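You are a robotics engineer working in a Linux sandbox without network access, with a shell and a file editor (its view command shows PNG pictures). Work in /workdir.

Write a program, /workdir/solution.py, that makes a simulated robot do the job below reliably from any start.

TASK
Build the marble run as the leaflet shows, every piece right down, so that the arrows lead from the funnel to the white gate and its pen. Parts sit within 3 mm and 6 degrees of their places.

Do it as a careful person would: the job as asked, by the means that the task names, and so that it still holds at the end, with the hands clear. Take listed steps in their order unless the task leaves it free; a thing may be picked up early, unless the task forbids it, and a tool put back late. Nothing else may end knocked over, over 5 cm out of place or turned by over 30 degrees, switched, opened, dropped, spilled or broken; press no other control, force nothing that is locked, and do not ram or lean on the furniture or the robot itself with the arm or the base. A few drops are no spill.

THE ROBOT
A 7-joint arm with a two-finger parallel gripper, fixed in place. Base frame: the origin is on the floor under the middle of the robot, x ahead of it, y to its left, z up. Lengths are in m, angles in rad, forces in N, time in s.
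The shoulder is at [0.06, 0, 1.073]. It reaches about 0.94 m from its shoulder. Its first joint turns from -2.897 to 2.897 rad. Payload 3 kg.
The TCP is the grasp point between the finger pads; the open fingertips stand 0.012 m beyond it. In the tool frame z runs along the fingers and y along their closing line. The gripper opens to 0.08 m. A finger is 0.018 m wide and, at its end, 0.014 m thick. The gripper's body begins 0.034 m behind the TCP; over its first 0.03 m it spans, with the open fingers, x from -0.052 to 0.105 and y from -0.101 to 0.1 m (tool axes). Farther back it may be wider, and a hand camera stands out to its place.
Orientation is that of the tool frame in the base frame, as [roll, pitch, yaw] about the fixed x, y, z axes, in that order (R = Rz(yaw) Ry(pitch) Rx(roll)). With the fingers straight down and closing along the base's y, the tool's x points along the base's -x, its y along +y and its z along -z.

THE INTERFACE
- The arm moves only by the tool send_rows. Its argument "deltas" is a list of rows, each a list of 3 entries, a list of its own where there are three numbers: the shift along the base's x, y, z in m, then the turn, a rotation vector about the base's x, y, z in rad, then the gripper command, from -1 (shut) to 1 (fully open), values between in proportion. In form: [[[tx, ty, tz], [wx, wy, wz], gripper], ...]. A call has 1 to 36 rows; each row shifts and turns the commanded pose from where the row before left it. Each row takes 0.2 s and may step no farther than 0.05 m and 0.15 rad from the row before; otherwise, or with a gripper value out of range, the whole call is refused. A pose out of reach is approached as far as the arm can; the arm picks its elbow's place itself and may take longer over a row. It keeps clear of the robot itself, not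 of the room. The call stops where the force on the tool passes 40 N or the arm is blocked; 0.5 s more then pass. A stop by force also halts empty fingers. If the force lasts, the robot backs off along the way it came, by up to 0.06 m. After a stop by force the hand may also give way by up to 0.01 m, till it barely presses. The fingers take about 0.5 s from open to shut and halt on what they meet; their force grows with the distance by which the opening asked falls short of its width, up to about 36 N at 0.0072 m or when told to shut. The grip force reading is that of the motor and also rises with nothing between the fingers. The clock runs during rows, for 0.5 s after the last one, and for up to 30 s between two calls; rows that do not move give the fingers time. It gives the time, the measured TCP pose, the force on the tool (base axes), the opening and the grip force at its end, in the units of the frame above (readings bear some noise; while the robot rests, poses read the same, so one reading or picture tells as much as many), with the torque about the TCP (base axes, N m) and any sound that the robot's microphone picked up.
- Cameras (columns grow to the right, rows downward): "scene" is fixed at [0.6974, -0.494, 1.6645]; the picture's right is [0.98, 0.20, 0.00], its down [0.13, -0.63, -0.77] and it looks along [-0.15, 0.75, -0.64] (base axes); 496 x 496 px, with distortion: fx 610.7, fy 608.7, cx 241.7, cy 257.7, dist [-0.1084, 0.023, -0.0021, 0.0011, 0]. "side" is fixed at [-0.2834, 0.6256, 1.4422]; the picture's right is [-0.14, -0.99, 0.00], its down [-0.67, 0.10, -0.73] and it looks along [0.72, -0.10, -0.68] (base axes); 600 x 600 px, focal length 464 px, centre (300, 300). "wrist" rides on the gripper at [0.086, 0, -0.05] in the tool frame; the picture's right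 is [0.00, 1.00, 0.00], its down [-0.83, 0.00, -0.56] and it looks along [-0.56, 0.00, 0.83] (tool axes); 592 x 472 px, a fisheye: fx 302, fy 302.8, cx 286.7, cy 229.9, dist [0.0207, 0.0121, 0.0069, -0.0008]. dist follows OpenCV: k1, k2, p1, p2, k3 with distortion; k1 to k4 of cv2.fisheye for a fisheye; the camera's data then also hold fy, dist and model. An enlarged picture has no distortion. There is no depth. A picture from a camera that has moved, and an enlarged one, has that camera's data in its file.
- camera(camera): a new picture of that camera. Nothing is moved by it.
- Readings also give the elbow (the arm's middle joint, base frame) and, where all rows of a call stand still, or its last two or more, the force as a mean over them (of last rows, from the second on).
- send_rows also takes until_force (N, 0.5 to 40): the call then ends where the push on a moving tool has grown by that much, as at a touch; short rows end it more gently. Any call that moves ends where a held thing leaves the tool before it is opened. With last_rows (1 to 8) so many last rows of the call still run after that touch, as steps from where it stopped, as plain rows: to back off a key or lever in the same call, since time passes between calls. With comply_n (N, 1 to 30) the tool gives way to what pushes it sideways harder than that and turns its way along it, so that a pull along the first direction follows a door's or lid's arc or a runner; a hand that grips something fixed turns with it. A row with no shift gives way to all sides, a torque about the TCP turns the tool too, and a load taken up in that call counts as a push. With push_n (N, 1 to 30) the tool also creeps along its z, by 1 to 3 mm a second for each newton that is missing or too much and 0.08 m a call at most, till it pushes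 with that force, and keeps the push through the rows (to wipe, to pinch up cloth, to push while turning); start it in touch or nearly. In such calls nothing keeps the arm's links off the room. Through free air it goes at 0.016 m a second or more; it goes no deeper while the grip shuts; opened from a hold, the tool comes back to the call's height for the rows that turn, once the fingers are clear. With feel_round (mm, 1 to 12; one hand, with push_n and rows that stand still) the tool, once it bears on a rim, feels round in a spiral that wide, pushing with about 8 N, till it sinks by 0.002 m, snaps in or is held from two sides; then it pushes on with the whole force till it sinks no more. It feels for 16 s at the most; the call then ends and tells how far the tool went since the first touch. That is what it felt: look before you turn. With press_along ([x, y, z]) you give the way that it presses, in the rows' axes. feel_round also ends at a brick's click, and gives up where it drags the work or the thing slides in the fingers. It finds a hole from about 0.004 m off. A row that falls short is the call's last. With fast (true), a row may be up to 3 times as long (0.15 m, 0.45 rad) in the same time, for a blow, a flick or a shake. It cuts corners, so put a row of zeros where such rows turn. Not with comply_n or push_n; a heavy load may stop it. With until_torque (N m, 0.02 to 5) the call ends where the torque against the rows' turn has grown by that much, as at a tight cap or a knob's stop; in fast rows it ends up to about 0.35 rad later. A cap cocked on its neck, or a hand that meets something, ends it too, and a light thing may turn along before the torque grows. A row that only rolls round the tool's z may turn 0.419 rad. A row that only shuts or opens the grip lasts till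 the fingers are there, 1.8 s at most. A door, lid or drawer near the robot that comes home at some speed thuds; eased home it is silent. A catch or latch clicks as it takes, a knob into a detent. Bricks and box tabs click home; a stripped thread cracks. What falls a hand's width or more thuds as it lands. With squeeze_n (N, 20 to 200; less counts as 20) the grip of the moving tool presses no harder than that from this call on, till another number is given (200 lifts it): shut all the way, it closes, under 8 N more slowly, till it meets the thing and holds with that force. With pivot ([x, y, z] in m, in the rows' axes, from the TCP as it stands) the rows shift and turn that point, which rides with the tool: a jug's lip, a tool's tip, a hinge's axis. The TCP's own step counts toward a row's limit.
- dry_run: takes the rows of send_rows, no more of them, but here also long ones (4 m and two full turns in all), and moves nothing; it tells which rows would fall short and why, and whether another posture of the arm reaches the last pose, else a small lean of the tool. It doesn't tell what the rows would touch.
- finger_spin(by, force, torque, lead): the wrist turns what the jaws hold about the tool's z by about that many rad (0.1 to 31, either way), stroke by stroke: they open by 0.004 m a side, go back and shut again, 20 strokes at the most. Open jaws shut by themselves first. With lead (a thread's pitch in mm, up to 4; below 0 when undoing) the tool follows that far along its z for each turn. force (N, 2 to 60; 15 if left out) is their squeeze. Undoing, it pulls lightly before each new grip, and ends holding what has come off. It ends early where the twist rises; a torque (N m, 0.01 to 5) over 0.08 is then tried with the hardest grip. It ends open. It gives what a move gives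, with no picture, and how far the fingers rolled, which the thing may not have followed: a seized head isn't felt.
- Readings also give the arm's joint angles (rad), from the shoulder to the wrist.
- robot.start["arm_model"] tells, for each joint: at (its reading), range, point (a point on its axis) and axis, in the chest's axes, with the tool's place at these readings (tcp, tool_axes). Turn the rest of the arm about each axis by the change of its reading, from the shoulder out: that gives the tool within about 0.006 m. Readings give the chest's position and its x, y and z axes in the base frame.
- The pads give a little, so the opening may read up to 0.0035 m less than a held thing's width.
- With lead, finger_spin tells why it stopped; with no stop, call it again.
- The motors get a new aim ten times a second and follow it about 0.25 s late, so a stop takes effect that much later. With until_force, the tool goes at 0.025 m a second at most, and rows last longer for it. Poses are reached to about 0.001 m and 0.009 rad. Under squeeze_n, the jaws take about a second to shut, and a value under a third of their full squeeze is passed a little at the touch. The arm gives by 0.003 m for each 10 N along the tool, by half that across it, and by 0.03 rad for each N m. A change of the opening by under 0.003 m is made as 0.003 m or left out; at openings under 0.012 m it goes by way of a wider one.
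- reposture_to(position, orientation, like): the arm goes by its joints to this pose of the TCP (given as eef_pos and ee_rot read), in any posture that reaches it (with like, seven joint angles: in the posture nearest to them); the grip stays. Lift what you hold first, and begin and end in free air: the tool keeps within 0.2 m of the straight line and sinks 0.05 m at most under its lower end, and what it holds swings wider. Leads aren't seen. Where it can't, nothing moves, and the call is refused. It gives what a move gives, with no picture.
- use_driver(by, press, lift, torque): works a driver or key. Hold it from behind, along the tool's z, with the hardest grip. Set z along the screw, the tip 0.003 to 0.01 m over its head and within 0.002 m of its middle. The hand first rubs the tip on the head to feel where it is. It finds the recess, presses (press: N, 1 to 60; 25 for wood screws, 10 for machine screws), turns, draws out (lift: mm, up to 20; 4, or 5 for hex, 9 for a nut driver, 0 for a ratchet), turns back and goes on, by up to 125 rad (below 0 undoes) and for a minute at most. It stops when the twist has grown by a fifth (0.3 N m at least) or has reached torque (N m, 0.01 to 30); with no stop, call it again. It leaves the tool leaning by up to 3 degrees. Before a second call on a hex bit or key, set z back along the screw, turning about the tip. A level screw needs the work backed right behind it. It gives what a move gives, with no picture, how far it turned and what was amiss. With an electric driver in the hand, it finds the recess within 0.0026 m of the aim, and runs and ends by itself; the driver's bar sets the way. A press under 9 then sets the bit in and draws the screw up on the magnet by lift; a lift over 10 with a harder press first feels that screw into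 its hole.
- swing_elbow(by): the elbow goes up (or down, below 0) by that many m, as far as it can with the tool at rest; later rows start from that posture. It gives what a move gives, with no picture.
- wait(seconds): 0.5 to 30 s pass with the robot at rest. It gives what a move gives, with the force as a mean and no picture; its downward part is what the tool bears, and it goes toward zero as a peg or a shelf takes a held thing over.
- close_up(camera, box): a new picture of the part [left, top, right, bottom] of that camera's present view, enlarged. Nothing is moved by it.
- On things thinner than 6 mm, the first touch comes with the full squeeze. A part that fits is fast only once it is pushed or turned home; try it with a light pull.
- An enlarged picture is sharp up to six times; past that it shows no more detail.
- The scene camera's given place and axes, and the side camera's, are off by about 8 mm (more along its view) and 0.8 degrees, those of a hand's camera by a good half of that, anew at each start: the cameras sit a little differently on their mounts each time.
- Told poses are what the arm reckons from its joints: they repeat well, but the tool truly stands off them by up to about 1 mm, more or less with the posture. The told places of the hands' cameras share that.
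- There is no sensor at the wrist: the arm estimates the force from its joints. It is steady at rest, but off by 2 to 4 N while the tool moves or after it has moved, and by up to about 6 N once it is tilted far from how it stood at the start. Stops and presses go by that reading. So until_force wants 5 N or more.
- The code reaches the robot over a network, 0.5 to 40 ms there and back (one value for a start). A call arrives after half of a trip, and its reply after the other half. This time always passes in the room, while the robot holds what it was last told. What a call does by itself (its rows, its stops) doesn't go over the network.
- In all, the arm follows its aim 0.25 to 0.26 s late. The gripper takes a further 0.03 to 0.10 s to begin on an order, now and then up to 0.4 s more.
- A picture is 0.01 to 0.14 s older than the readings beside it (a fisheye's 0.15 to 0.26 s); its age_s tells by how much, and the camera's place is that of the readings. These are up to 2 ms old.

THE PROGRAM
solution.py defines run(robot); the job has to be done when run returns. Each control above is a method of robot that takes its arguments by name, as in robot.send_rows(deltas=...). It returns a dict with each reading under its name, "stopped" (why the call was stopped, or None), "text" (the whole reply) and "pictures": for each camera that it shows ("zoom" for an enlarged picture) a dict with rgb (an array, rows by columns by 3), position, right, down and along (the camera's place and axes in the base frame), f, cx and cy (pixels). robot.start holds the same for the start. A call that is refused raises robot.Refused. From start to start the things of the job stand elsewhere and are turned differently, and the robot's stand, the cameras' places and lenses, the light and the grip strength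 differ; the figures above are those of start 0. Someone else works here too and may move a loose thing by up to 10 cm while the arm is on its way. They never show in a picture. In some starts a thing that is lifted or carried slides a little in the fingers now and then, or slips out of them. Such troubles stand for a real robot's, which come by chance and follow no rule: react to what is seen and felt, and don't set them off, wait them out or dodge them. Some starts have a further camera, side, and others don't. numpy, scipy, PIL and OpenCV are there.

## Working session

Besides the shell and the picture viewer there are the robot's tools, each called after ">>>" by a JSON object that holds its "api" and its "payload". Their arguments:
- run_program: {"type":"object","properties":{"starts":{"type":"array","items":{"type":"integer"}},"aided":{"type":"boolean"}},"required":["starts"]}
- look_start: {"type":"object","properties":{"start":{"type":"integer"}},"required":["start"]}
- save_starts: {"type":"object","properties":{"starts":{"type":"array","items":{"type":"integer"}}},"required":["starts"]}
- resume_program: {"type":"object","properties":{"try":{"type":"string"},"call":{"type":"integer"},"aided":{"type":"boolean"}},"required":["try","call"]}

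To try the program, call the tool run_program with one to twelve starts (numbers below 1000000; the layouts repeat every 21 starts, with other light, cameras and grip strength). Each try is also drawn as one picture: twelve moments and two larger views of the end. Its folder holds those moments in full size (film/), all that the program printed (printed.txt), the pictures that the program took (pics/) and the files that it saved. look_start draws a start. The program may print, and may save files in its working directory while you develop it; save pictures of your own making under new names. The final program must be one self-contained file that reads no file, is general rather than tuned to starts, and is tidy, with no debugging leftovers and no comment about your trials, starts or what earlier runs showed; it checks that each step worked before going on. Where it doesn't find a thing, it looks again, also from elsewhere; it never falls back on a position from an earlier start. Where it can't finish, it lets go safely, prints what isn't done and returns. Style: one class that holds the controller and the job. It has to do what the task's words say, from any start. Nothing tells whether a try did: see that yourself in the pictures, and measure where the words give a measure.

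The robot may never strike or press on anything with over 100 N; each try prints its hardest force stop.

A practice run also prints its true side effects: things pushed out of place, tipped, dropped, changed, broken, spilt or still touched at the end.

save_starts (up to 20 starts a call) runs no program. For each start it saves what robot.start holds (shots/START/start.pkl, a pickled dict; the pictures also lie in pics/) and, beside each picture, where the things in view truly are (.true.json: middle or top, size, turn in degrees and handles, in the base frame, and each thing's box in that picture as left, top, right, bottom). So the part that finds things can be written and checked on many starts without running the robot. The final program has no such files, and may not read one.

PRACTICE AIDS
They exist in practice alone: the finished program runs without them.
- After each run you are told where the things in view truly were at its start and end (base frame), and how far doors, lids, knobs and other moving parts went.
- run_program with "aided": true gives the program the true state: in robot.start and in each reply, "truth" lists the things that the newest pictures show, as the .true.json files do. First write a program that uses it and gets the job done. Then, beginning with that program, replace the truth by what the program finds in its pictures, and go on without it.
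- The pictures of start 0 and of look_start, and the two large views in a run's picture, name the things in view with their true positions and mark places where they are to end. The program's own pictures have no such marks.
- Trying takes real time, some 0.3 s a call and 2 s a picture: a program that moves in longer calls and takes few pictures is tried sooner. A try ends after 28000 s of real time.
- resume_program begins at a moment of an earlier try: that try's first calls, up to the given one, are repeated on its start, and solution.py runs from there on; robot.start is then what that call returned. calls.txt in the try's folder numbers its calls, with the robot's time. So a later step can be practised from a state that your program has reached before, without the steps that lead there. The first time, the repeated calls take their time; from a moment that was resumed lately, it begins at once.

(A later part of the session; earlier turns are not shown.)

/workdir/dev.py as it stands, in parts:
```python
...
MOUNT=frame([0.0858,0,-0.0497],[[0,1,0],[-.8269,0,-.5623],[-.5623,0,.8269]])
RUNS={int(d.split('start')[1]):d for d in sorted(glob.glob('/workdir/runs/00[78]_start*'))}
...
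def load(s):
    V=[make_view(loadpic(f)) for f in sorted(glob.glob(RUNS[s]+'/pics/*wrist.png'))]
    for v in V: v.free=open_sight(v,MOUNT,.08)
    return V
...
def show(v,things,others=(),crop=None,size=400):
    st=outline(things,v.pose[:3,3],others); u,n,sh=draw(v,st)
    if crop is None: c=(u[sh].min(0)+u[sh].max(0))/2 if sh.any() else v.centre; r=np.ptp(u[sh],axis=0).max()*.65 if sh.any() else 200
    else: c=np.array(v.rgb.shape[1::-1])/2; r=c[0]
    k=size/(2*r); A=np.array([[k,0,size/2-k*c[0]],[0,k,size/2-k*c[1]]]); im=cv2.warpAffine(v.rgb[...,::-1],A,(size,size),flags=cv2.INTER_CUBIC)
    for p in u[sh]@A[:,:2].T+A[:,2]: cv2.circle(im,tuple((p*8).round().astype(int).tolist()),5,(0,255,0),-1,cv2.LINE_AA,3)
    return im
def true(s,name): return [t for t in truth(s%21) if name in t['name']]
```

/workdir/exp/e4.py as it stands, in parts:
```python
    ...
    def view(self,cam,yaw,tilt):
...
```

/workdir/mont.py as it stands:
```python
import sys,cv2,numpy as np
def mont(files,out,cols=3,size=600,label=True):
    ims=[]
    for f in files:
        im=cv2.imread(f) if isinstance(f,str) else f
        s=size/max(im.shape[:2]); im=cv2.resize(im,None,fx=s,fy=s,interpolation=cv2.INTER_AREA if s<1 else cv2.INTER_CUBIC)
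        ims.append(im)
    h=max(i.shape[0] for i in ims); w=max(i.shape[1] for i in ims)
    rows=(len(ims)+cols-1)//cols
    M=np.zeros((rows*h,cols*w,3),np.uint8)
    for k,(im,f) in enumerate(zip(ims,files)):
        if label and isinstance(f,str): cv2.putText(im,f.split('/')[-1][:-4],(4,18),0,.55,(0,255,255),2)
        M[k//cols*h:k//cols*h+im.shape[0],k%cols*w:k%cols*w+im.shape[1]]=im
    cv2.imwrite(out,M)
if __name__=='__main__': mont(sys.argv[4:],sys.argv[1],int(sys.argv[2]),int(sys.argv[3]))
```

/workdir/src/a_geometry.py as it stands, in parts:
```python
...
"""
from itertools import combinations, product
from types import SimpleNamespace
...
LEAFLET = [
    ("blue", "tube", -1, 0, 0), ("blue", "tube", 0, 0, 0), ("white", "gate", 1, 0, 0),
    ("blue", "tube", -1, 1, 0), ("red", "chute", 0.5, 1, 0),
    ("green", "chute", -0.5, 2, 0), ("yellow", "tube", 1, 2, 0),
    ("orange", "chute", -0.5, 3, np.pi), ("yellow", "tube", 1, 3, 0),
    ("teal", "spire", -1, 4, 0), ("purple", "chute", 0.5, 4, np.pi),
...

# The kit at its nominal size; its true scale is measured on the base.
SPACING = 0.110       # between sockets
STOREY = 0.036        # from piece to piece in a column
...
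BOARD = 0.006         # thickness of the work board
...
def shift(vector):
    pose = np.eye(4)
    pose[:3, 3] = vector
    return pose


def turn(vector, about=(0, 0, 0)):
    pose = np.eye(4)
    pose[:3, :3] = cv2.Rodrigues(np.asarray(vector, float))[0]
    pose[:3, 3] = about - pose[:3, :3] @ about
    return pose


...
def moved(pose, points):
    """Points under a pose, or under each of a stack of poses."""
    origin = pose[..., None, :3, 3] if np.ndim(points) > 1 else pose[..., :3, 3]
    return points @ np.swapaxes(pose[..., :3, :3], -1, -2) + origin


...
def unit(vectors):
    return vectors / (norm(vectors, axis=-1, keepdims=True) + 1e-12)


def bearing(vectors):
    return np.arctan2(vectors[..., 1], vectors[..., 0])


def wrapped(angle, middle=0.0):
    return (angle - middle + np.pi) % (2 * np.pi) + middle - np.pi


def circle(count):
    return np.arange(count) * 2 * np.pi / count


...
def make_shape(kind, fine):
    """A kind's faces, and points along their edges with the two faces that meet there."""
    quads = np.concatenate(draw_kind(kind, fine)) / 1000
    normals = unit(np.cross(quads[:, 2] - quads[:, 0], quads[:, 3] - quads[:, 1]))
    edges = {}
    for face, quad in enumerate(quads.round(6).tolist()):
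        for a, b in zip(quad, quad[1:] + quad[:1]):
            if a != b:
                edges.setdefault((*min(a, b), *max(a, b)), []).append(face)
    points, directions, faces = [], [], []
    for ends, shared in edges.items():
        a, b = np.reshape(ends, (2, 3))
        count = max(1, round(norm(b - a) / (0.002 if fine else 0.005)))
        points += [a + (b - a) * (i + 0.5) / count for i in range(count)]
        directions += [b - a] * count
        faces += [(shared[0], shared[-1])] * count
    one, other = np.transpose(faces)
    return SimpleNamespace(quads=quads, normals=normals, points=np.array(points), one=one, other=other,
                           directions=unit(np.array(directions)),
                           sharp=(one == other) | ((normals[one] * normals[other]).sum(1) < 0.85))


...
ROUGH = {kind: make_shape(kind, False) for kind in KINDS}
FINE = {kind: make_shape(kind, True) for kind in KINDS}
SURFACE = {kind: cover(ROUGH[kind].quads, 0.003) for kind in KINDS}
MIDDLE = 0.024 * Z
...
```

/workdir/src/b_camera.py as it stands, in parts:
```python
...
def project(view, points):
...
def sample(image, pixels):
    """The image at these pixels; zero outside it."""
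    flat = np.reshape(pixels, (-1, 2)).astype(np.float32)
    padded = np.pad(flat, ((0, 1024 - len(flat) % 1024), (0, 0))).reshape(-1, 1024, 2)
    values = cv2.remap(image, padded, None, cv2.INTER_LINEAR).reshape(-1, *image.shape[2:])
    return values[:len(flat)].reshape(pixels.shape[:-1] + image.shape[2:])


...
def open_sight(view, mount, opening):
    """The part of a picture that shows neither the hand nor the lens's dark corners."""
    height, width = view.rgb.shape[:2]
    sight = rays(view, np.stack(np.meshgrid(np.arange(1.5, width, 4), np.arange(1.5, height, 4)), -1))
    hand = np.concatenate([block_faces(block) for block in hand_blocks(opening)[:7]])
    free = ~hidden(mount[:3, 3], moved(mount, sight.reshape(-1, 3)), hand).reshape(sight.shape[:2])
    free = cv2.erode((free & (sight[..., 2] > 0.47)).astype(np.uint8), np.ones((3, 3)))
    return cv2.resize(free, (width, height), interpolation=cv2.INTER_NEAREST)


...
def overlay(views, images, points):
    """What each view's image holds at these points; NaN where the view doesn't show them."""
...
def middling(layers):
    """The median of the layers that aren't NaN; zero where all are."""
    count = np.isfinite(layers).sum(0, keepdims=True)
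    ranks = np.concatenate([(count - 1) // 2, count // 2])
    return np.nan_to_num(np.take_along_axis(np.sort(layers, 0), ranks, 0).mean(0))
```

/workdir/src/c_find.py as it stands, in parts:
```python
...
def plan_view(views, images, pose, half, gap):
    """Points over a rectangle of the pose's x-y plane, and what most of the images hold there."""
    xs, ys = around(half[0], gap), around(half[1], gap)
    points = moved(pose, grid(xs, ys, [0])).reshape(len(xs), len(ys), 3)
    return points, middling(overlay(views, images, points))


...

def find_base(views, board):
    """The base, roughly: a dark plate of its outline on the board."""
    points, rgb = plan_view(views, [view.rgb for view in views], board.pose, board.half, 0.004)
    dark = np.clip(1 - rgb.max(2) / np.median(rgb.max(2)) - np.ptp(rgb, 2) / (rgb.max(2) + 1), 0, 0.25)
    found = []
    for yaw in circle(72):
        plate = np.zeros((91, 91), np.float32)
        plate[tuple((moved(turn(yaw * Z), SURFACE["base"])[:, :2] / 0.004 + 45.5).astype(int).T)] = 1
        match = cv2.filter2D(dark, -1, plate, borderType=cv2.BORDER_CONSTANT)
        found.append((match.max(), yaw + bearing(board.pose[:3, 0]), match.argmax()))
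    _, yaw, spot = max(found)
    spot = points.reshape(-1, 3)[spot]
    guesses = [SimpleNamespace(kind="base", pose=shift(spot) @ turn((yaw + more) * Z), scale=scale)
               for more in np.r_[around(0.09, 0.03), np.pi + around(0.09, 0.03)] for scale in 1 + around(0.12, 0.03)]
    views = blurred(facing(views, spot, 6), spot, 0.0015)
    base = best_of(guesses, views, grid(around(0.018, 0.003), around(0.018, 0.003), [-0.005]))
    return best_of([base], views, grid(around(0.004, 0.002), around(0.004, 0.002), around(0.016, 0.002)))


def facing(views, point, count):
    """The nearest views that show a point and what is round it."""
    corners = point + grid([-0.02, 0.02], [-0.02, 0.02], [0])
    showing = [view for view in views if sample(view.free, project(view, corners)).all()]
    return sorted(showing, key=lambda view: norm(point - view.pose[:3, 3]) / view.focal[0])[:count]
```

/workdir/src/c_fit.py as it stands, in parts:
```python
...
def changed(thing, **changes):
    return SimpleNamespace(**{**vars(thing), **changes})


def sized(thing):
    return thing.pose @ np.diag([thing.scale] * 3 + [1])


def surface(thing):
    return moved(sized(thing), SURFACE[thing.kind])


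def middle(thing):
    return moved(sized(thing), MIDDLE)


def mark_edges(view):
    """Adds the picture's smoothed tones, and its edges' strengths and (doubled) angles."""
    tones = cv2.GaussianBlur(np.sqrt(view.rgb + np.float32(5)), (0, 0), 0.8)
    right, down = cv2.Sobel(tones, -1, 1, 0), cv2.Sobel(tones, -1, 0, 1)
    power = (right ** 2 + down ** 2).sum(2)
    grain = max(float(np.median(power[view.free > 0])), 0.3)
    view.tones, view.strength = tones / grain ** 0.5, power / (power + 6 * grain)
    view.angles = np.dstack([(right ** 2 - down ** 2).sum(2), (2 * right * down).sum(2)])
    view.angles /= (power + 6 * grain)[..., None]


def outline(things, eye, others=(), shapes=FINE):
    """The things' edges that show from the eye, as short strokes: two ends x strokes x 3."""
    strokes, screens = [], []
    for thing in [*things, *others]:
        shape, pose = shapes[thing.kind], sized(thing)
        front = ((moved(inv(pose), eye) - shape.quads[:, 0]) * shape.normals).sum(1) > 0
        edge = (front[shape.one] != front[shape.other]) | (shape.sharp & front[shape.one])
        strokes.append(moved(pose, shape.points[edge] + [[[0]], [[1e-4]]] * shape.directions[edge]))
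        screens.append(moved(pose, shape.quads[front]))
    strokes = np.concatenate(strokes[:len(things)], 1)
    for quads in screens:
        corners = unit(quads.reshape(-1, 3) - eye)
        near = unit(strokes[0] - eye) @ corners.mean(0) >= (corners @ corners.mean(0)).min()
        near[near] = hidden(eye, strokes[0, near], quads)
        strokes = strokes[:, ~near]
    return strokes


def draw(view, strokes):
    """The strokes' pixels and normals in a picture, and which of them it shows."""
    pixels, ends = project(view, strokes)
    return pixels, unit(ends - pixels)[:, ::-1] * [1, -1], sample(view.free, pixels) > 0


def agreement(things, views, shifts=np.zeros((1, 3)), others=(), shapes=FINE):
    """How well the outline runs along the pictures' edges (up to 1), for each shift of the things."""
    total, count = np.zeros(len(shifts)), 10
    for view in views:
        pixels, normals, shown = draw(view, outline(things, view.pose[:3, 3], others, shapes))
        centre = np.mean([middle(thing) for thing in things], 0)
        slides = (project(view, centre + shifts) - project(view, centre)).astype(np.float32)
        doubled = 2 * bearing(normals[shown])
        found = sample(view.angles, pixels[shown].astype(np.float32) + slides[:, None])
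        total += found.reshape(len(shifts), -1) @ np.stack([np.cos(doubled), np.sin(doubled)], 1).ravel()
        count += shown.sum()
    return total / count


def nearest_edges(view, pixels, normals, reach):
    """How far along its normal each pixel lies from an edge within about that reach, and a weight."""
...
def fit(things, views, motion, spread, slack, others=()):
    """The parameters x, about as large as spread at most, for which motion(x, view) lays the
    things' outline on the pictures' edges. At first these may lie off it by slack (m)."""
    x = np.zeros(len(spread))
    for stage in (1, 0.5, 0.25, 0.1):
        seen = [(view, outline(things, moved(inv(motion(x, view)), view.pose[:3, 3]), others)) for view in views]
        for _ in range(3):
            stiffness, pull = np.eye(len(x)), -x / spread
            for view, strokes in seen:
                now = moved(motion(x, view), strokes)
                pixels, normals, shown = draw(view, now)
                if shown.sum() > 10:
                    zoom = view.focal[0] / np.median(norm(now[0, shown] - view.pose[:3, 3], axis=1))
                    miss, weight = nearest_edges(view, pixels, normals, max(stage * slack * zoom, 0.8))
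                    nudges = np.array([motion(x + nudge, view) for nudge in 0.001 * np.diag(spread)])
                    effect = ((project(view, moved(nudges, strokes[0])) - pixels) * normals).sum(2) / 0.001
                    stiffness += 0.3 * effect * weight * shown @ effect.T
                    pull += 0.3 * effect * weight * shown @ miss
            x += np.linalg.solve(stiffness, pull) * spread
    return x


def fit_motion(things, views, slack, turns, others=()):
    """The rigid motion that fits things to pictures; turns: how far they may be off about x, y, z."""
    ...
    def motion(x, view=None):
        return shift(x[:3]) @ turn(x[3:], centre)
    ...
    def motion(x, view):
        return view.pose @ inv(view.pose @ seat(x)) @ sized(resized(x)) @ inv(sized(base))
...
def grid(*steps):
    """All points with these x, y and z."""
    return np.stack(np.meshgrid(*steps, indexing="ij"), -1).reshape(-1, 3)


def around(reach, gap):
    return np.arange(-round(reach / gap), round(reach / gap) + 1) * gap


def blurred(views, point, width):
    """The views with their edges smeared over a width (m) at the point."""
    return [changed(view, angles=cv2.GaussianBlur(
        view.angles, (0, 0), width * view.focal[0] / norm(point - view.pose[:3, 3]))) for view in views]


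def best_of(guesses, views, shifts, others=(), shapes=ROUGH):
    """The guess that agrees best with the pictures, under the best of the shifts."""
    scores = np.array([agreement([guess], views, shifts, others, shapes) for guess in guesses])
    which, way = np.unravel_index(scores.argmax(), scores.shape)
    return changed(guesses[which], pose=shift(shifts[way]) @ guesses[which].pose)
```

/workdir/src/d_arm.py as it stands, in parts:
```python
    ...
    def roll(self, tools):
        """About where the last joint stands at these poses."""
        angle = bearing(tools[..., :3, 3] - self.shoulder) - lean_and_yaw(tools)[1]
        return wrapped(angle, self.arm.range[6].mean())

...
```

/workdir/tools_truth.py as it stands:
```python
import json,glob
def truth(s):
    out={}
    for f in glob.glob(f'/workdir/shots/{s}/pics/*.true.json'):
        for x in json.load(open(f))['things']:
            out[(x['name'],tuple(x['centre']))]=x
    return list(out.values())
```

```bash
cd /workdir && python - <<'E'
s=open('src/c_find.py').read()
a=s.index('def find_base'); b=s.index('def facing')
s=s[:a]+s[b:]+'''

def likely_places(points, likeness, kind):
    """Poses at which a kind's footprint covers most of a plan view's likeness, the best first."""
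    gap, heading = norm(points[1, 0] - points[0, 0]), bearing(points[1, 0] - points[0, 0])
    yaws = circle(72 if kind in ("base", "chute") else 1)
    half, matches = int(norm(SURFACE[kind][:, :2], axis=1).max() / gap) + 1, []
    for yaw in yaws:
        footprint = np.zeros((2 * half + 1, 2 * half + 1), np.float32)
        footprint[tuple((moved(turn(yaw * Z), SURFACE[kind])[:, :2] / gap + half + 0.5).astype(int).T)] = 1
        matches.append(cv2.filter2D(likeness, -1, footprint, borderType=cv2.BORDER_CONSTANT))
    match, way = np.max(matches, 0), np.argmax(matches, 0)
    while match.max() > 1:
        cell = np.unravel_index(match.argmax(), match.shape)
        yield shift(points[cell]) @ turn((heading + yaws[way[cell]]) * Z)
        match[norm(points - points[cell], axis=2) < 0.02] = 0


def find_base(views, board):
    """The base, roughly: a dark grey plate on the board."""
    points, rgb = plan_view(views, [view.rgb for view in views], board.pose, board.half + 0.05, 0.004)
    dark = np.clip(1 - rgb.max(2) / np.median(rgb.max(2)) - np.ptp(rgb, 2) / (rgb.max(2) + 1), 0, 0.25)
    pose = next(likely_places(points, dark, "base"), board.pose)
    guesses = [SimpleNamespace(kind="base", pose=pose @ turn((flip + yaw) * Z), scale=1 + more)
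               for flip, yaw, more in product(circle(2), around(0.09, 0.03), around(0.12, 0.03))]
    views = blurred(facing(views, pose[:3, 3], 6), pose[:3, 3], 0.0015)
    base = best_of(guesses, views, grid(around(0.018, 0.003), around(0.018, 0.003), [-0.005]))
    return best_of([base], views, grid(around(0.004, 0.002), around(0.004, 0.002), around(0.016, 0.002)))


def tone(points, views):
    """The prevailing colour at these points."""
    return middling(overlay(views, [view.rgb for view in views], points).reshape(-1, 3)) + 1


def colour_miss(rgb, colour):
    """How unlike a named colour these tones are, taken against grey; up to 1 is alike."""
    hue, saturation, _ = np.moveaxis(cv2.cvtColor(np.float32(rgb).reshape(-1, 1, 3), cv2.COLOR_RGB2HSV)
                                     .reshape(rgb.shape), -1, 0)
    if colour == "white":
        return saturation / 0.3
    return np.hypot(wrapped(np.radians(hue - HUES[colour])) / 0.45, np.maximum(0.35 - saturation, 0) / 0.15)


def resting(piece, place, tilt, yaw, spin=0.0):
    """The piece at rest with its middle over a place: spun about its axis, tilted and turned."""
    piece = changed(piece, pose=turn(yaw * Z) @ turn(tilt * X) @ turn(spin * Z) @ shift(-piece.scale * MIDDLE))
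    return changed(piece, pose=shift(place - surface(piece)[:, 2].min() * Z) @ piece.pose)


def recognise(piece, pose, views, others):
    """The piece as it best explains the pictures near a pose on the table, with its score."""
    spot, yaw = pose[:3, 3], bearing(pose[:3, 0])
    views, guesses = facing(views, spot + MIDDLE, 7), []
    soft = blurred(views[:5], spot, 0.001)
    for tilt in RESTS[piece.kind]:
        if piece.kind == "chute":
            yaws = yaw + around(0.21, 0.07)
        else:
            yaws = circle(24 if np.sin(tilt) > 0.1 else 1)
        guess = best_of([resting(piece, spot, tilt, yaw) for yaw in yaws], soft,
                        grid(around(0.0175, 0.0025), around(0.0175, 0.0025), [0, BOARD]))
        guesses.append((agreement([guess], soft, shapes=ROUGH)[0], guess))
    best = max(score for score, _ in guesses)
    guesses = [changed(guess, pose=turn(flip * Z, middle(guess)) @ guess.pose) for score, guess in guesses
               if score > max(0.8 * best, 0.2) for flip in circle(2 if piece.kind == "chute" or abs(guess.pose[2, 2]) < 0.9 else 1)]
    return max((refit(guess, views, others) for guess in guesses), key=lambda found: found.score,
               default=changed(piece, pose=pose, score=0))


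def refit(piece, views, others, slack=0.003):
    piece = changed(piece, pose=fit_motion([piece], views, slack, (0.05, 0.05, 0.1), others) @ piece.pose)
    return changed(piece, score=agreement([piece], views, others=others)[0])


def find_pieces(wanted, views, board, grey, known):
    """Looks for the wanted pieces on and round the board, and gives a pose to those that show."""
    level, half = shift((MIDDLE[2] - BOARD) * Z) @ board.pose, board.half + 0.22
    points, rgb = plan_view(views, [view.rgb for view in views], level, half, 0.004)
    edges = plan_view(views, [cv2.GaussianBlur(view.strength, (0, 0), 2) for view in views], level, half, 0.004)[1]
    known = list(known)
    for piece in wanted:
        taken = cKDTree(np.concatenate([surface(thing)[:, :2] for thing in known]))
        unexplained = taken.query(points[..., :2], distance_upper_bound=0.006)[0] > 0.006
        likeness = edges * unexplained * np.exp(-colour_miss(rgb / grey, piece.colour) ** 2)
        piece.log=[]
        for pose in islice(likely_places(points, likeness, piece.kind), 12):
            near = [thing for thing in known if norm(middle(thing) - pose[:3, 3]) < 0.15]
            found = recognise(piece, shift(-MIDDLE) @ pose, views, near)
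            core = middle(found) + grid(*[around(0.008, 0.002)] * 3)
            found.tone = tone(core, views) / grey
            piece.log.append(found)
            if found.score > 0.45 and colour_miss(found.tone, piece.colour) < 1 and taken.query(core[:, :2])[0].min() > 0.002:
                vars(piece).update(vars(found))
                known.append(piece)
                break
'''
open('src/c_find.py','w').write(s)
s=open('src/a_geometry.py').read()
s=s.replace("import combinations, product","import combinations, islice, product")
s=s.replace('''
# The kit at its''','''HUES = {"red": -2, "orange": 23, "yellow": 41, "green": 122, "teal": 170, "blue": 217, "purple": 270, "pink": 342}

# The tilts at which a piece can rest on the table.
RESTS = {"tube": np.radians([0, 90, 180]), "gate": np.radians([0, 90, 180]), "spire": np.radians([0, 90, 116.6]),
         "chute": np.radians([0, 90, -90, 180]), "funnel": np.radians([0, 61.5, 180])}

# The kit at its''')
open('src/a_geometry.py','w').write(s)
E
cat >> dev.py <<'E'
def err(s,p,T=None):
    T=min(T or true(s,p.colour),key=lambda t:norm(t['centre']-middle(p)))
    c=moved(sized(p),SURFACE[p.kind][:,2].max()/2*Z)
    o=f"{norm(c-T['centre'])*1e3:.0f}"
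    dt=np.degrees(np.arccos(min(1,p.pose[2,2])))-T['tilt']; dy=np.degrees(wrapped(bearing(p.pose[:3,0])-np.radians(T['yaw'])))
    return o+(f"t{dt:.0f}" if abs(dt)>4 else '')+(f"y{dy:.0f}" if p.kind=='chute' and abs(dy)>2 else '')
E
cat > exp/t5.py <<'E'
exec(open('/workdir/dev.py').read())
R=pickle.load(open('/tmp/base.pkl','rb'))
def one(s):
    V=load(s); M,P,b,base=R[s]; t=time.time()
    for v in V: v.pose=v.told@M; v.free=open_sight(v,MOUNT@M,.08); mark_edges(v)
    W=[SimpleNamespace(colour=c,kind=k,pose=None,scale=base.scale) for c,k,*_ in LEAFLET]
    W.sort(key=lambda p:(-len(SURFACE[p.kind]),p.colour))
    find_pieces(W,V,b,tone(surface(base),V),[base])
    print(s,f'{time.time()-t:.0f}s',' '.join(p.colour[0]+(':'+err(s,p) if p.pose is not None else ':NONE')+'('+','.join(f'{f.score*100:.0f}' for f in p.log)+')' for p in W),flush=True)
    return W
from multiprocessing import Pool
S=[int(a) for a in sys.argv[1:]] or sorted(RUNS)
pickle.dump(dict(zip(S,Pool(2).map(one,S,1))),open('/tmp/pieces.pkl','wb'))
E
export OMP_NUM_THREADS=1 OPENBLAS_NUM_THREADS=1; python exp/t5.py
```

```text
0 10s g:3(68) o:3(69) p:1(70) r:2(71) p:NONE(0,0,0,0,0,0,0,25,22,26,0,0) w:2t179(33,32,0,34,26,0,0,27,30,48) b:2(47) b:2(82) b:1(81) y:2(75) y:1(76) y:3(75) t:1(56)
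1 13s g:1(74) o:1(73) p:1(73) r:NONE(0,0,0,0,23,0,0,0,0,25,0,0) p:NONE(0,0,0,0,0,20,0,0,0,0,0,0) w:NONE(20,26,21,20,26,0,0,0,0,0,19,0) b:1(82) b:1(83) b:1(82) y:0(72) y:2(76) y:1(76) t:2(59)
2 11s g:2(68) o:2(71) p:2(66) r:2(72) p:NONE(0,0,0,0,0,0,0,0,0,24,0,0) w:3(0,14,53) b:2(74) b:0(77) b:2(76) y:4(40,55) y:2(40,41,64) y:NONE(40,41,0,32,26,0,0,0,35,0,0,33) t:2(47)
3 13s g:1(72) o:1(69) p:1(71) r:NONE(0,20,22,22,0,0,0,0,0,0,0,0) p:NONE(0,0,0,0,0,0,0,0,21,0,0,0) w:NONE(24,26,23,20,0,0,0,0,0,0,0,0) b:1(76) b:2(82) b:2(84) y:1(68) y:1(69) y:1(76) t:1(59)
4 12s g:2(72) o:1(74) p:1(71) r:3(0,21,0,0,0,21,0,0,71) p:NONE(0,0,0,0,0,0,0,30,0,0,23,0) w:1(0,0,0,0,0,62) b:2(55) b:1(81) b:1(82) y:3(68) y:1(63) y:2(65) t:1(65)
5 11s g:1(72) o:1(73) p:1(70) r:1(0,0,0,0,0,74) p:NONE(0,0,0,0,0,20,0,0,0,0,0,0) w:1(21,20,23,0,0,0,0,51) b:1(78) b:0(79) b:1(74) y:1(48) y:2(68) y:1(75) t:1(64)
9 9s g:0(70) o:1(72) p:1(71) r:1(74) p:NONE(0,0,0,0,0,0,0,0,0,0,0,0) w:1(0,22,0,0,15,0,0,0,58) b:1(77) b:1(77) b:1(77) y:1(56) y:0(59) y:0(69) t:1(60)
10 12s g:4(62) o:2t177y-179(66) p:3(65) r:NONE(0,0,0,0,0,0,0,21,22,0,0,0) p:3(63) w:NONE(27,27,0,26,44,0,44,0,0,0,0,32) b:4(72) b:2(73) b:3(79) y:2t178(61) y:2t176(61) y:4(64) t:2(48)
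11 12s g:2(69) o:2(69) p:4(68) r:1(0,19,0,20,0,0,63) p:NONE(0,0,0,0,22,0,0,23,0,0,0,0) w:NONE(22,44,0,0,0,0,23,0,0,0,0,20) b:3(75) b:2(77) b:2(78) y:2(71) y:2(70) y:1(30,76) t:2(59)
13 9s g:1(71) o:2(77) p:1(71) r:2(76) p:NONE(0,0,0,0,0,0,0,0,21,0,0,0) w:2(23,21,0,23,0,51) b:2(82) b:2(78) b:1(76) y:1(51) y:2(67) y:2(77) t:2(59)
15 9s g:1(73) o:1(77) p:1(69) r:1(62) p:NONE(0,0,0,19,0,0,0,0,0,0,23,0) w:1(0,0,21,0,0,18,0,52) b:1(82) b:1(79) b:1(80) y:1(48) y:1(75) y:1(73) t:1(59)
17 9s g:2(70) o:1(71) p:3(65) r:2(71) p:NONE(0,0,21,0,0,0,0,0,24,0,0,0) w:NONE(22,0,23,0,9,20,22,0,0,0,0,18) b:4(58) b:4(77) b:3(78) y:2(42,48) y:2t4(64) y:2(74) t:4(58)
20 12s g:1(64) o:1(63) p:1(66) r:1(66) p:NONE(0,0,0,0,0,0,0,0,0,0,0,0) w:2(0,28,27,0,19,29,53) b:1(54) b:1(70) b:1(57) y:1(64) y:1(75) y:1(73) t:NONE(40,40,43,42,36,43,31,16,15,16)
```

```bash
cd /workdir && cat > exp/t6.py <<'E'
exec(open('/workdir/dev.py').read())
R=pickle.load(open('/tmp/base.pkl','rb')); W=pickle.load(open('/tmp/pieces.pkl','rb')); ims=[]
for a in sys.argv[1:]:
    s,i,k=map(int,a.split(',')); V=load(s); M,P,b,base=R[s]
    for v in V: v.pose=v.told@M; v.free=open_sight(v,MOUNT@M,.08); mark_edges(v)
    p=W[s][i].log[k]; F=facing(V,middle(p),7); print(a,np.array([agreement([p],[v])[0] for v in F]))
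    for v in (F*4)[:4]: ims.append(show(v,[p],size=220))
mont(ims,'/tmp/a.png',8,220)
E
python exp/t6.py 2,11,0 20,12,0 0,6,0 5,9,0 10,9,0 11,5,1
```

```text
2,11,0 [0.423 0.295 0.489 0.472 0.413 0.353 0.237]
20,12,0 [0.258 0.435 0.298 0.478 0.309 0.376 0.367]
0,6,0 [0.54  0.56  0.562 0.378 0.315 0.341 0.555]
5,9,0 [0.548 0.534 0.307 0.327 0.399 0.527 0.575]
10,9,0 [0.601 0.634 0.608 0.59  0.606 0.615 0.468]
11,5,1 [0.502 0.256 0.421 0.435 0.485 0.417 0.443]
```

View /tmp/a.png

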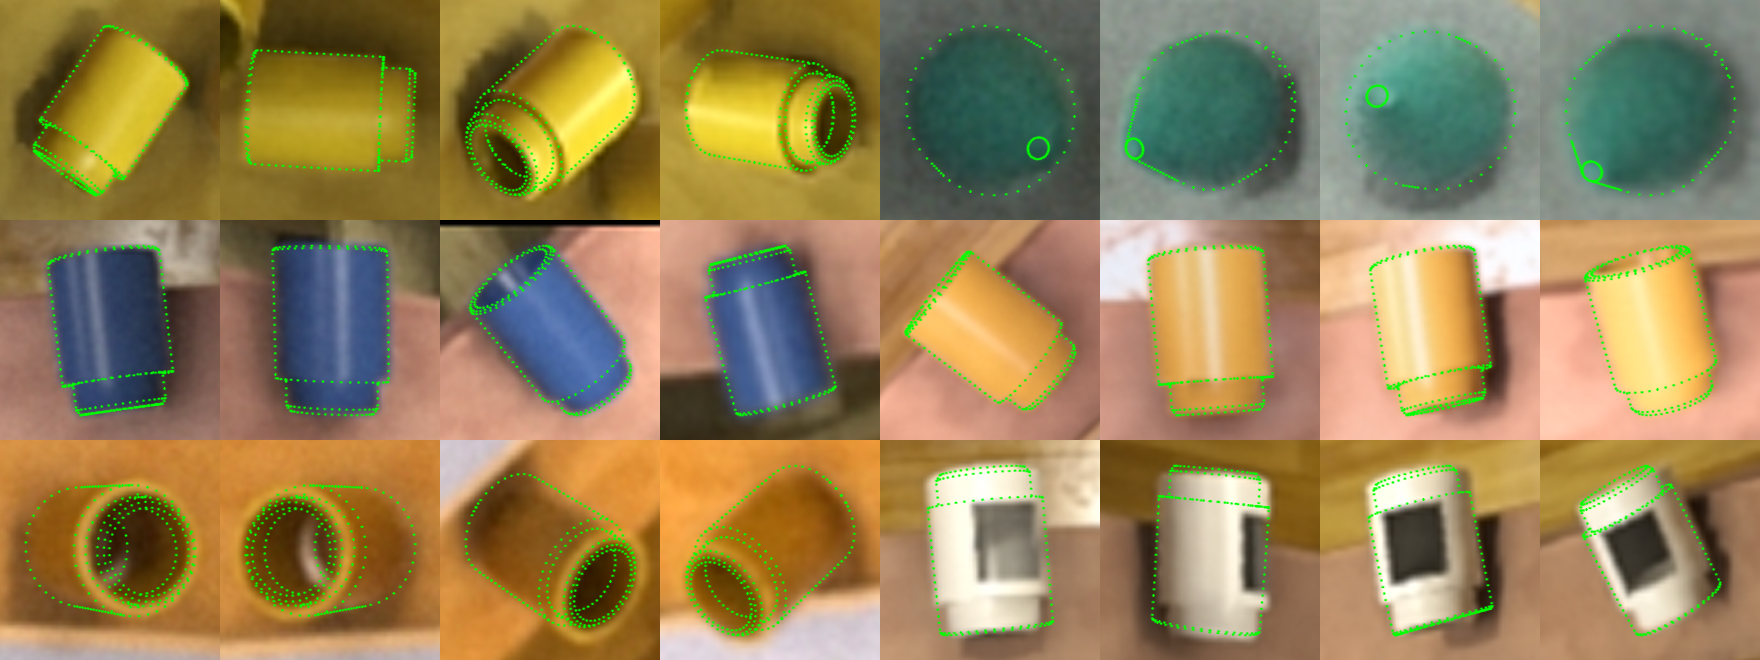

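```bash
cd /workdir && cat > ed.py <<'E'
def sub(f,*pairs):
    f='/workdir/src/'+f; s=open(f).read()
    for a,b in zip(pairs[::2],pairs[1::2]):
        assert s.count(a)==1,(s.count(a),a); s=s.replace(a,b)
    open(f,'w').write(s)
def fn(f,name,new):
    import re
    f='/workdir/src/'+f; s=open(f).read(); m=re.search(r'^( *)def '+name+r'\(',s,re.M); ind=m.group(1)
    e=re.search(r'\n+(?= {0,%d}\S)|\n*\Z'%len(ind),s[m.end():])
    new=new.strip('\n'); end=m.end()+(e.start() if new else e.end())
    open(f,'w').write(s[:m.start()]+new+s[end:])
E
python - <<'E'
from ed import *
fn('b_camera.py','hidden','''
def crossings(eye, points, quads):
    """How far beyond each point its line of sight crosses each quadrilateral; infinite for a miss."""
    corners, sight = (quads - eye).astype(np.float32), (points - eye).astype(np.float32)
    normals = np.cross(corners[:, 2] - corners[:, 0], corners[:, 3] - corners[:, 1])
    offsets = (corners[:, 0] * normals).sum(1)
    walls = np.cross(corners, np.roll(corners, -1, 1) - corners) * np.copysign(1, offsets)[:, None, None]
    inside = (sight @ walls.transpose(1, 2, 0) >= 0).all(0)
    return np.where(inside, (offsets / (sight @ normals.T + 1e-20) - 1) * norm(sight, axis=1)[:, None], np.inf)
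''')
sub('b_camera.py',"~hidden(mount[:3, 3], moved(mount, sight.reshape(-1, 3)), hand).reshape(sight.shape[:2])","np.isinf(crossings(mount[:3, 3], moved(mount, sight.reshape(-1, 3)), hand)).all(1).reshape(sight.shape[:2])")
sub('a_geometry.py','''    points, directions, faces = [], [], []
''','''    strokes, faces = [], []
''','''        points += [a + (b - a) * (i + 0.5) / count for i in range(count)]
        directions += [b - a] * count
''','''        strokes += [a + (b - a) * [[i], [i + 1]] / count for i in range(count)]
''','''points=np.array(points), one=one, other=other,
                           directions=unit(np.array(directions)),
''','''strokes=np.stack(strokes, 1), one=one, other=other,
''',"and points along their edges","and short strokes along their edges")
fn('c_fit.py','outline','''
def outline(things, eye, others=(), shapes=FINE):
    """The things' edges that show from the eye, as short strokes: two ends x strokes x 3. An edge
    just in front of a parallel face of the same thing doesn't show."""
    sides, strokes = [], []
    for thing in [*things, *others]:
        shape, pose = shapes[thing.kind], sized(thing)
        front = ((moved(inv(pose), eye) - shape.quads[:, 0]) * shape.normals).sum(1) > 0
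        sides.append((shape, pose, front, moved(pose, shape.quads[front])))
    for shape, pose, front, own in sides[:len(things)]:
        edge = (front[shape.one] != front[shape.other]) | (shape.sharp & front[shape.one])
        lines = moved(pose, shape.strokes[:, edge])
        parallel = shape.normals[np.where(front[shape.one], shape.one, shape.other)[edge]] @ shape.normals[front].T > 0.9
        beyond = crossings(eye, lines.mean(0), own)
        lines = lines[:, ~((beyond < -0.0003) | (parallel & (beyond > 0.001) & (beyond < 0.01))).any(1)]
        for quads in (side[3] for side in sides if side[3] is not own):
            corners = unit(quads.reshape(-1, 3) - eye)
            hidden = unit(lines[0] - eye) @ corners.mean(0) >= (corners @ corners.mean(0)).min()
            if hidden.any():
                hidden[hidden] = crossings(eye, lines[:, hidden].mean(0), quads).min(1) < -0.0003
                lines = lines[:, ~hidden]
        strokes.append(lines)
    return np.concatenate(strokes, 1)
''')
fn('c_fit.py','draw','''
def draw(view, strokes):
    """The strokes' pixels, normals and lengths in a picture; no length where it doesn't show them."""
    starts, ends = project(view, strokes)
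    pixels, ways = (starts + ends) / 2, ends - starts
    return pixels, unit(ways)[:, ::-1] * [1, -1], norm(ways, axis=1) * sample(view.free, pixels)
''')
fn('c_fit.py','agreement','''
def agreement(things, views, shifts=np.zeros((1, 3)), others=(), shapes=FINE):
    """How well the outline runs along the pictures' edges (up to 1), for each shift of the things."""
    total, length, centre = np.zeros(len(shifts)), 10, np.mean([middle(thing) for thing in things], 0)
    for view in views:
        pixels, normals, lengths = draw(view, outline(things, view.pose[:3, 3], others, shapes))
        slides = (project(view, centre + shifts) - project(view, centre)).astype(np.float32)
        found = sample(view.angles, pixels.astype(np.float32) + slides[:, None]).reshape(len(shifts), -1)
        total += found @ (lengths * [np.cos(2 * bearing(normals)), np.sin(2 * bearing(normals))]).T.ravel()
        length += lengths.sum()
    return total / length
''')
sub('c_fit.py','''                now = moved(motion(x, view), strokes)
                pixels, normals, shown = draw(view, now)
                if shown.sum() > 10:
                    zoom = view.focal[0] / np.median(norm(now[0, shown] - view.pose[:3, 3], axis=1))
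                    miss, weight = nearest_edges(view, pixels, normals, max(stage * slack * zoom, 0.8))
                    nudges = np.array([motion(x + nudge, view) for nudge in 0.001 * np.diag(spread)])
                    effect = ((project(view, moved(nudges, strokes[0])) - pixels) * normals).sum(2) / 0.001
                    stiffness += 0.3 * effect * weight * shown @ effect.T
                    pull += 0.3 * effect * weight * shown @ miss
''','''                now = moved(motion(x, view), strokes)
                pixels, normals, lengths = draw(view, now)
                if lengths.sum() > 20:
                    zoom = view.focal[0] / np.average(norm(now[0] - view.pose[:3, 3], axis=1), weights=lengths)
                    miss, weight = nearest_edges(view, pixels, normals, max(stage * slack * zoom, 0.8))
                    nudges = np.array([motion(x + nudge, view) for nudge in 0.001 * np.diag(spread)])
                    effect = ((project(view, moved(nudges, strokes[0])) - project(view, now[0])) * normals).sum(2)
                    weighted = 0.15 * weight * lengths * effect / 0.001
                    stiffness, pull = stiffness + weighted @ effect.T / 0.001, pull + weighted @ miss
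''','''    view.angles /= (power + 6 * grain)[..., None]
''','''    view.angles /= (power + 6 * grain)[..., None]
    return view
''')
fn('c_fit.py','blurred','''
def coarse(view, point, pixel):
    """A smaller copy of a view, whose pixels are that wide (m) at the point."""
    factor = min(1.0, norm(point - view.pose[:3, 3]) / pixel / view.focal[0])
    rgb, free = (cv2.resize(image, None, None, factor, factor, cv2.INTER_AREA) for image in (view.rgb, view.free))
    return mark_edges(changed(view, rgb=rgb, free=free, focal=view.focal * factor,
                              centre=(view.centre + 0.5) * factor - 0.5))
''')
sub('c_find.py',"blurred(facing(views, pose[:3, 3], 6), pose[:3, 3], 0.0015)","[coarse(view, pose[:3, 3], 0.002) for view in facing(views, pose[:3, 3], 6)]")
fn('c_find.py','recognise','''
def spun(piece, angle):
    return changed(piece, pose=piece.pose @ turn(angle * Z))


def recognise(piece, spot, heading, views, others):
    """The piece as it best explains the pictures near a spot on the table, with its score. For a
    chute, the heading is about that of its length."""
    views = facing(views, spot + MIDDLE, 7)
    small, guesses = [coarse(view, spot, 0.0014) for view in views[:5]], []
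    shifts = grid(around(0.0175, 0.0025), around(0.0175, 0.0025), [0, BOARD])
    for tilt in RESTS[piece.kind]:
        if piece.kind == "chute":
            yaws = heading + around(0.21, 0.07) + circle(2)[:, None]
        else:
            yaws = circle(24).reshape(4, 6) if np.sin(tilt) > 0.1 else [[0]]
        for near in yaws:
            guess = best_of([resting(piece, spot, tilt, yaw) for yaw in near], small, shifts)
            if piece.kind == "gate":
                guess = best_of([spun(guess, spin) for spin in circle(16)], small, grid(*[around(0.002, 0.002)] * 3))
            guesses.append(changed(guess, score=agreement([guess], small, shapes=ROUGH)[0]))
    best = max(guesses, key=lambda guess: guess.score)
    guesses = [refit(guess, views, others) for guess in guesses if guess.score > max(0.8 * best.score, 0.3)]
    return max(guesses, key=lambda guess: guess.score + 0.04 * guess.pose[2, 2], default=best)
''')
fn('c_find.py','find_pieces','''
def find_pieces(wanted, views, board, grey, known):
    """Looks for the wanted pieces on and round the board, and gives a pose to those that show."""
    level, half = shift((MIDDLE[2] - BOARD) * Z) @ board.pose, board.half + 0.22
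    points, rgb = plan_view(views, [view.rgb for view in views], level, half, 0.004)
    edges = plan_view(views, [cv2.GaussianBlur(view.strength, (0, 0), 2) for view in views], level, half, 0.004)[1]
    known = list(known)
    for piece in wanted:
        taken = cKDTree(np.concatenate([surface(thing)[:, :2] for thing in known]))
        likeness = np.exp(-colour_miss(rgb / grey, piece.colour) ** 4)
        likeness *= taken.query(points[..., :2], distance_upper_bound=0.006)[0] > 0.006
        likeness = edges * (likeness - 0.7 * ndimage.grey_opening(ndimage.grey_closing(likeness, 3), 17))
        finds = []
        for pose in islice(likely_places(points, likeness, piece.kind), 10):
            near = [thing for thing in known if norm(middle(thing) - pose[:3, 3]) < 0.15]
            found = recognise(piece, pose[:3, 3] - MIDDLE, bearing(pose[:3, 0]), views, near)
            core = middle(found) + grid(*[around(0.008, 0.002)] * 3)
            found.tone = tone(core, views) / grey
            if colour_miss(found.tone, piece.colour) < 1 and taken.query(core[:, :2])[0].min() > 0.002:
                finds.append(found)
                if found.score > 0.6:
                    break
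        best = max(finds, key=lambda found: found.score, default=None)
        if best and best.score > 0.42:
            vars(piece).update(vars(best))
            known.append(piece)
        piece.log = finds
''')
E
export OMP_NUM_THREADS=1 OPENBLAS_NUM_THREADS=1; python exp/t5.py
```

```text
1 16s g:1(75) o:2(20,9,10,74) p:1(75) r:1(76) p:1(23,22,23,76) w:1(60) b:1(81) b:1(82) b:1(83) y:0(74) y:2(77) y:1(78) t:1(75)
0 16s g:3(69) o:3(70) p:1(71) r:2(72) p:1(75) w:NONE(23,17,35,20,17,22,17,24) b:3(57,80) b:1(57,81) b:2(57,46,58,57,57,51) y:1(75) y:3(75) y:2(74) t:2(69)
3 15s g:1(72) o:1(71) p:1(72) r:0(71) p:1(79) w:2(25,19,21,24,18,61) b:1(77) b:2(82) b:2(85) y:1(78) y:NONE(17,17,26,27,16) y:NONE(17,17,26,27,16) t:1(73)
2 18s g:2(69) o:2(72) p:1(68) r:1(74) p:1(74) w:NONE(19,27,20,20,32,19,24,23,32) b:2(74) b:1(77) b:3(77) y:NONE(23,26,23,16,21,15,12) y:NONE(23,26,23,16,21,15,12) y:NONE(23,26,23,16,21,15,12) t:5(65)
4 14s g:2(74) o:1(73) p:1(72) r:3(73) p:1(79) w:2(35,56,65) b:3(60) b:1(81) b:1(81) y:NONE(20,22,22,20,23,21,22,24,20) y:NONE(20,22,22,20,23,21,22,24,20) y:NONE(20,22,22,20,23,21,22,24,20) t:2(64)
5 12s g:1(72) o:1(74) p:1(71) r:1(74) p:1(76) w:1(61) b:1(78) b:1(78) b:1(72) y:1(76) y:NONE(15,16,22,24,22,14,25) y:NONE(15,16,22,24,22,14,25) t:1(74)
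10 16s g:4(64) o:3(66) p:4(65) r:1(67) p:3(67) w:NONE(38,22,21,22) b:4(70) b:3(73) b:3(79) y:5(21,66) y:NONE(21,22,16,11,16) y:NONE(21,22,16,11,16) t:2(69)
9 17s g:1(71) o:1(73) p:1(73) r:1(75) p:1(79) w:NONE(24,27,25,25,16,24,23) b:1(77) b:1(79) b:1(77) y:1(18,20,28,21,11,24,20,73) y:NONE(18,20,28,21,11,24,20,19) y:NONE(18,20,28,21,11,24,20,19) t:1(61)
11 15s g:2(70) o:3(70) p:4(67) r:1(64) p:2(75) w:3(55,32,55,28,20,25,32,39,34,56) b:3(75) b:3(78) b:3(76) y:1(78) y:2(71) y:NONE(22,27,17,15,23,16,15,23) t:2(73)
13 15s g:1(72) o:2(76) p:1(73) r:2(76) p:2(80) w:2(61) b:2(82) b:2(78) b:1(76) y:2(79) y:NONE(26,19,24,25,27,20,28) y:NONE(26,19,24,25,27,20,28) t:2(60,53,59,53,53,59,41)
15 15s g:1(73) o:1(77) p:1(71) r:1(66) p:1(81) w:NONE(20,25,20,22,23,14) b:1(82) b:1(79) b:1(81) y:1(77) y:1(21,16,19,20,74) y:NONE(21,16,19,20) t:1(72)
17 14s g:2(70) o:1(71) p:2(68) r:1(71) p:2(23,21,20,21,74) w:3(19,22,67) b:4(65) b:4(78) b:3(77) y:3(75) y:NONE(14,16,26,25,17,13) y:NONE(14,16,26,25,17,13) t:3(74)
20 17s g:1(66) o:1(64) p:1(67) r:1(66) p:0(67) w:NONE(38,31,18,21,37,26) b:1(60) b:1(71) b:1(62) y:1(74) y:2(75) y:NONE(16,17,20,12,19,16) t:6(56,55,56,56,55,57,47)
```

```bash
cd /workdir && python - <<'E'
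from ed import *
fn('c_find.py','find_pieces','''
def busy(view):
    """Where a picture has edges of all directions close together."""
    return cv2.GaussianBlur(view.strength, (0, 0), 7) - norm(cv2.GaussianBlur(view.angles, (0, 0), 7), axis=2)


def find_pieces(wanted, views, board, grey, known):
    """Looks for the wanted pieces on and round the board, and gives a pose to those that show."""
    level, half = shift((MIDDLE[2] - BOARD) * Z) @ board.pose, board.half + 0.22
    points, rgb = plan_view(views, [view.rgb for view in views], level, half, 0.004)
    edges, known = plan_view(views, [busy(view) for view in views], level, half, 0.004)[1], list(known)

    def apart(spots, gap):
        taken = cKDTree(np.concatenate([surface(thing)[:, :2] for thing in known]))
        return taken.query(spots[..., :2], distance_upper_bound=gap)[0] > gap

    def core(piece):
        return middle(piece) + grid(*[around(0.008, 0.002)] * 3)
    for colour in [*HUES, "white"]:
        pieces, finds = [piece for piece in wanted if piece.colour == colour], []
        if not pieces:
            continue
        likeness = cv2.GaussianBlur(edges * np.exp(-colour_miss(rgb / grey, colour) ** 4), (0, 0), 1)
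        likeness = (likeness - ndimage.grey_opening(ndimage.grey_closing(likeness, 3), 17)) * apart(points, 0.006)
        for pose in islice(likely_places(points, likeness, pieces[0].kind), 12 + 3 * len(pieces)):
            near = [thing for thing in known if norm(middle(thing) - pose[:3, 3]) < 0.15]
            found = recognise(pieces[0], pose[:3, 3] - MIDDLE, bearing(pose[:3, 0]), views, near)
            found.tone = tone(core(found), views) / grey
            if colour_miss(found.tone, colour) < 1 and not any(
                    other.score > found.score - 0.02 and norm(middle(other) - middle(found)) < 0.02 for other in finds):
                finds = [other for other in finds if norm(middle(other) - middle(found)) > 0.02] + [found]
            if sum(other.score > 0.6 for other in finds) == len(pieces):
                break
        for p in pieces: p.log=[]
        pieces[0].log = finds
        for found in sorted(finds, key=lambda found: -found.score):
            if pieces and found.score > 0.44 and apart(core(found), 0.002).all():
                vars(pieces[0]).update(pose=found.pose, tone=found.tone)
                known.append(pieces.pop(0))
''')
sub('a_geometry.py','''{"red": -2, "orange": 23, "yellow": 41, "green": 122, "teal": 170, "blue": 217, "purple": 270, "pink": 342}''','''{"purple": 270, "green": 122, "red": 358, "orange": 23, "pink": 342, "teal": 170, "blue": 217, "yellow": 41}''')
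E
export OMP_NUM_THREADS=1 OPENBLAS_NUM_THREADS=1; python exp/t5.py
```

```text
1 9s g:1(75) o:1(74) p:1(75) r:1(75) p:1(76) w:1(61) b:1(81,82,83) b:1() b:1() y:1(74,78,77) y:2() y:0() t:1(75)
0 20s g:3(69) o:3(70) p:1(71) r:2(72) p:1(75) w:2(36,55,23,22,18,29,33,35,23,33,17) b:1(80,57,81) b:3() b:2() y:1(75,72,75) y:3() y:2() t:2(69)
3 10s g:1(72) o:1(71) p:1(72) r:0(71) p:1(79) w:2(41,62) b:1(85,82,77) b:2() b:1() y:0(76,15,70,66) y:1() y:1() t:1(73)
2 26s g:2(69) o:NONE(15,13,14,15,23,11,16) p:1(68) r:331y3(72) p:1(76) w:3(59,32,23,24,33,24,26,30,17) b:3(73,76,78) b:1() b:2() y:2(69,64,48,0,11,22,35,48,44,13,19,21) y:1() y:453t90() t:5(65)
4 9s g:2(73) o:1(73) p:1(72) r:3(73) p:1(79) w:1(66) b:1(81,81,60) b:1() b:3() y:3(67,66,70) y:2() y:2() t:2(64)
9 9s g:1(71) o:1(72) p:1(73) r:1(75) p:1(79) w:2(62) b:1(77,79,77) b:1() b:1() y:0(62,73,18,63) y:0() y:1() t:1(61)
5 14s g:1(72) o:1(74) p:1(71) r:2(74) p:1(76) w:1(61) b:1(78,78,74) b:1() b:1() y:1(77,68,19,14,55,16) y:2() y:0() t:1(74)
11 15s g:2(70) o:3(70) p:4(67) r:1(64) p:2(75) w:2(56,33,27,23,28,25,16) b:3(78,75,76) b:3() b:3() y:1(72,78,73) y:2() y:2() t:2(73)
10 17s g:4(64) o:3(25,28,67) p:4(65) r:1(67) p:3(67) w:5(52,21,22,18,22,25,33) b:3(70,73,79) b:3() b:4() y:5(60,65,62) y:4() y:5() t:2(68)
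15 12s g:1(72) o:1(77) p:1(71) r:1(66) p:1(81) w:1(29,18,60) b:1(82,80,81) b:1() b:1() y:1(77,30,22,23,53,16,0,28,21,12,15,76,25) y:1() y:1() t:1(72)
13 16s g:1(72) o:2(76) p:1(73) r:2(76) p:2(80) w:2(61) b:2(82,78,76) b:2() b:1() y:2(78,27,71,25,21,59,28,71) y:2() y:2() t:2(60)
17 12s g:2(70) o:1(71) p:2(68) r:1(71) p:2(74) w:3(67) b:3(78,78,65) b:4() b:4() y:3(75,67,51,14,18,10,30,15,18,24) y:2() y:2() t:3(74)
20 21s g:1(66) o:1(63) p:1(67) r:1(66) p:0(67) w:2(39,58,24,28,24,22) b:1(71,62,60) b:0() b:1() y:2(74,75,66) y:1() y:1() t:7(56)
```

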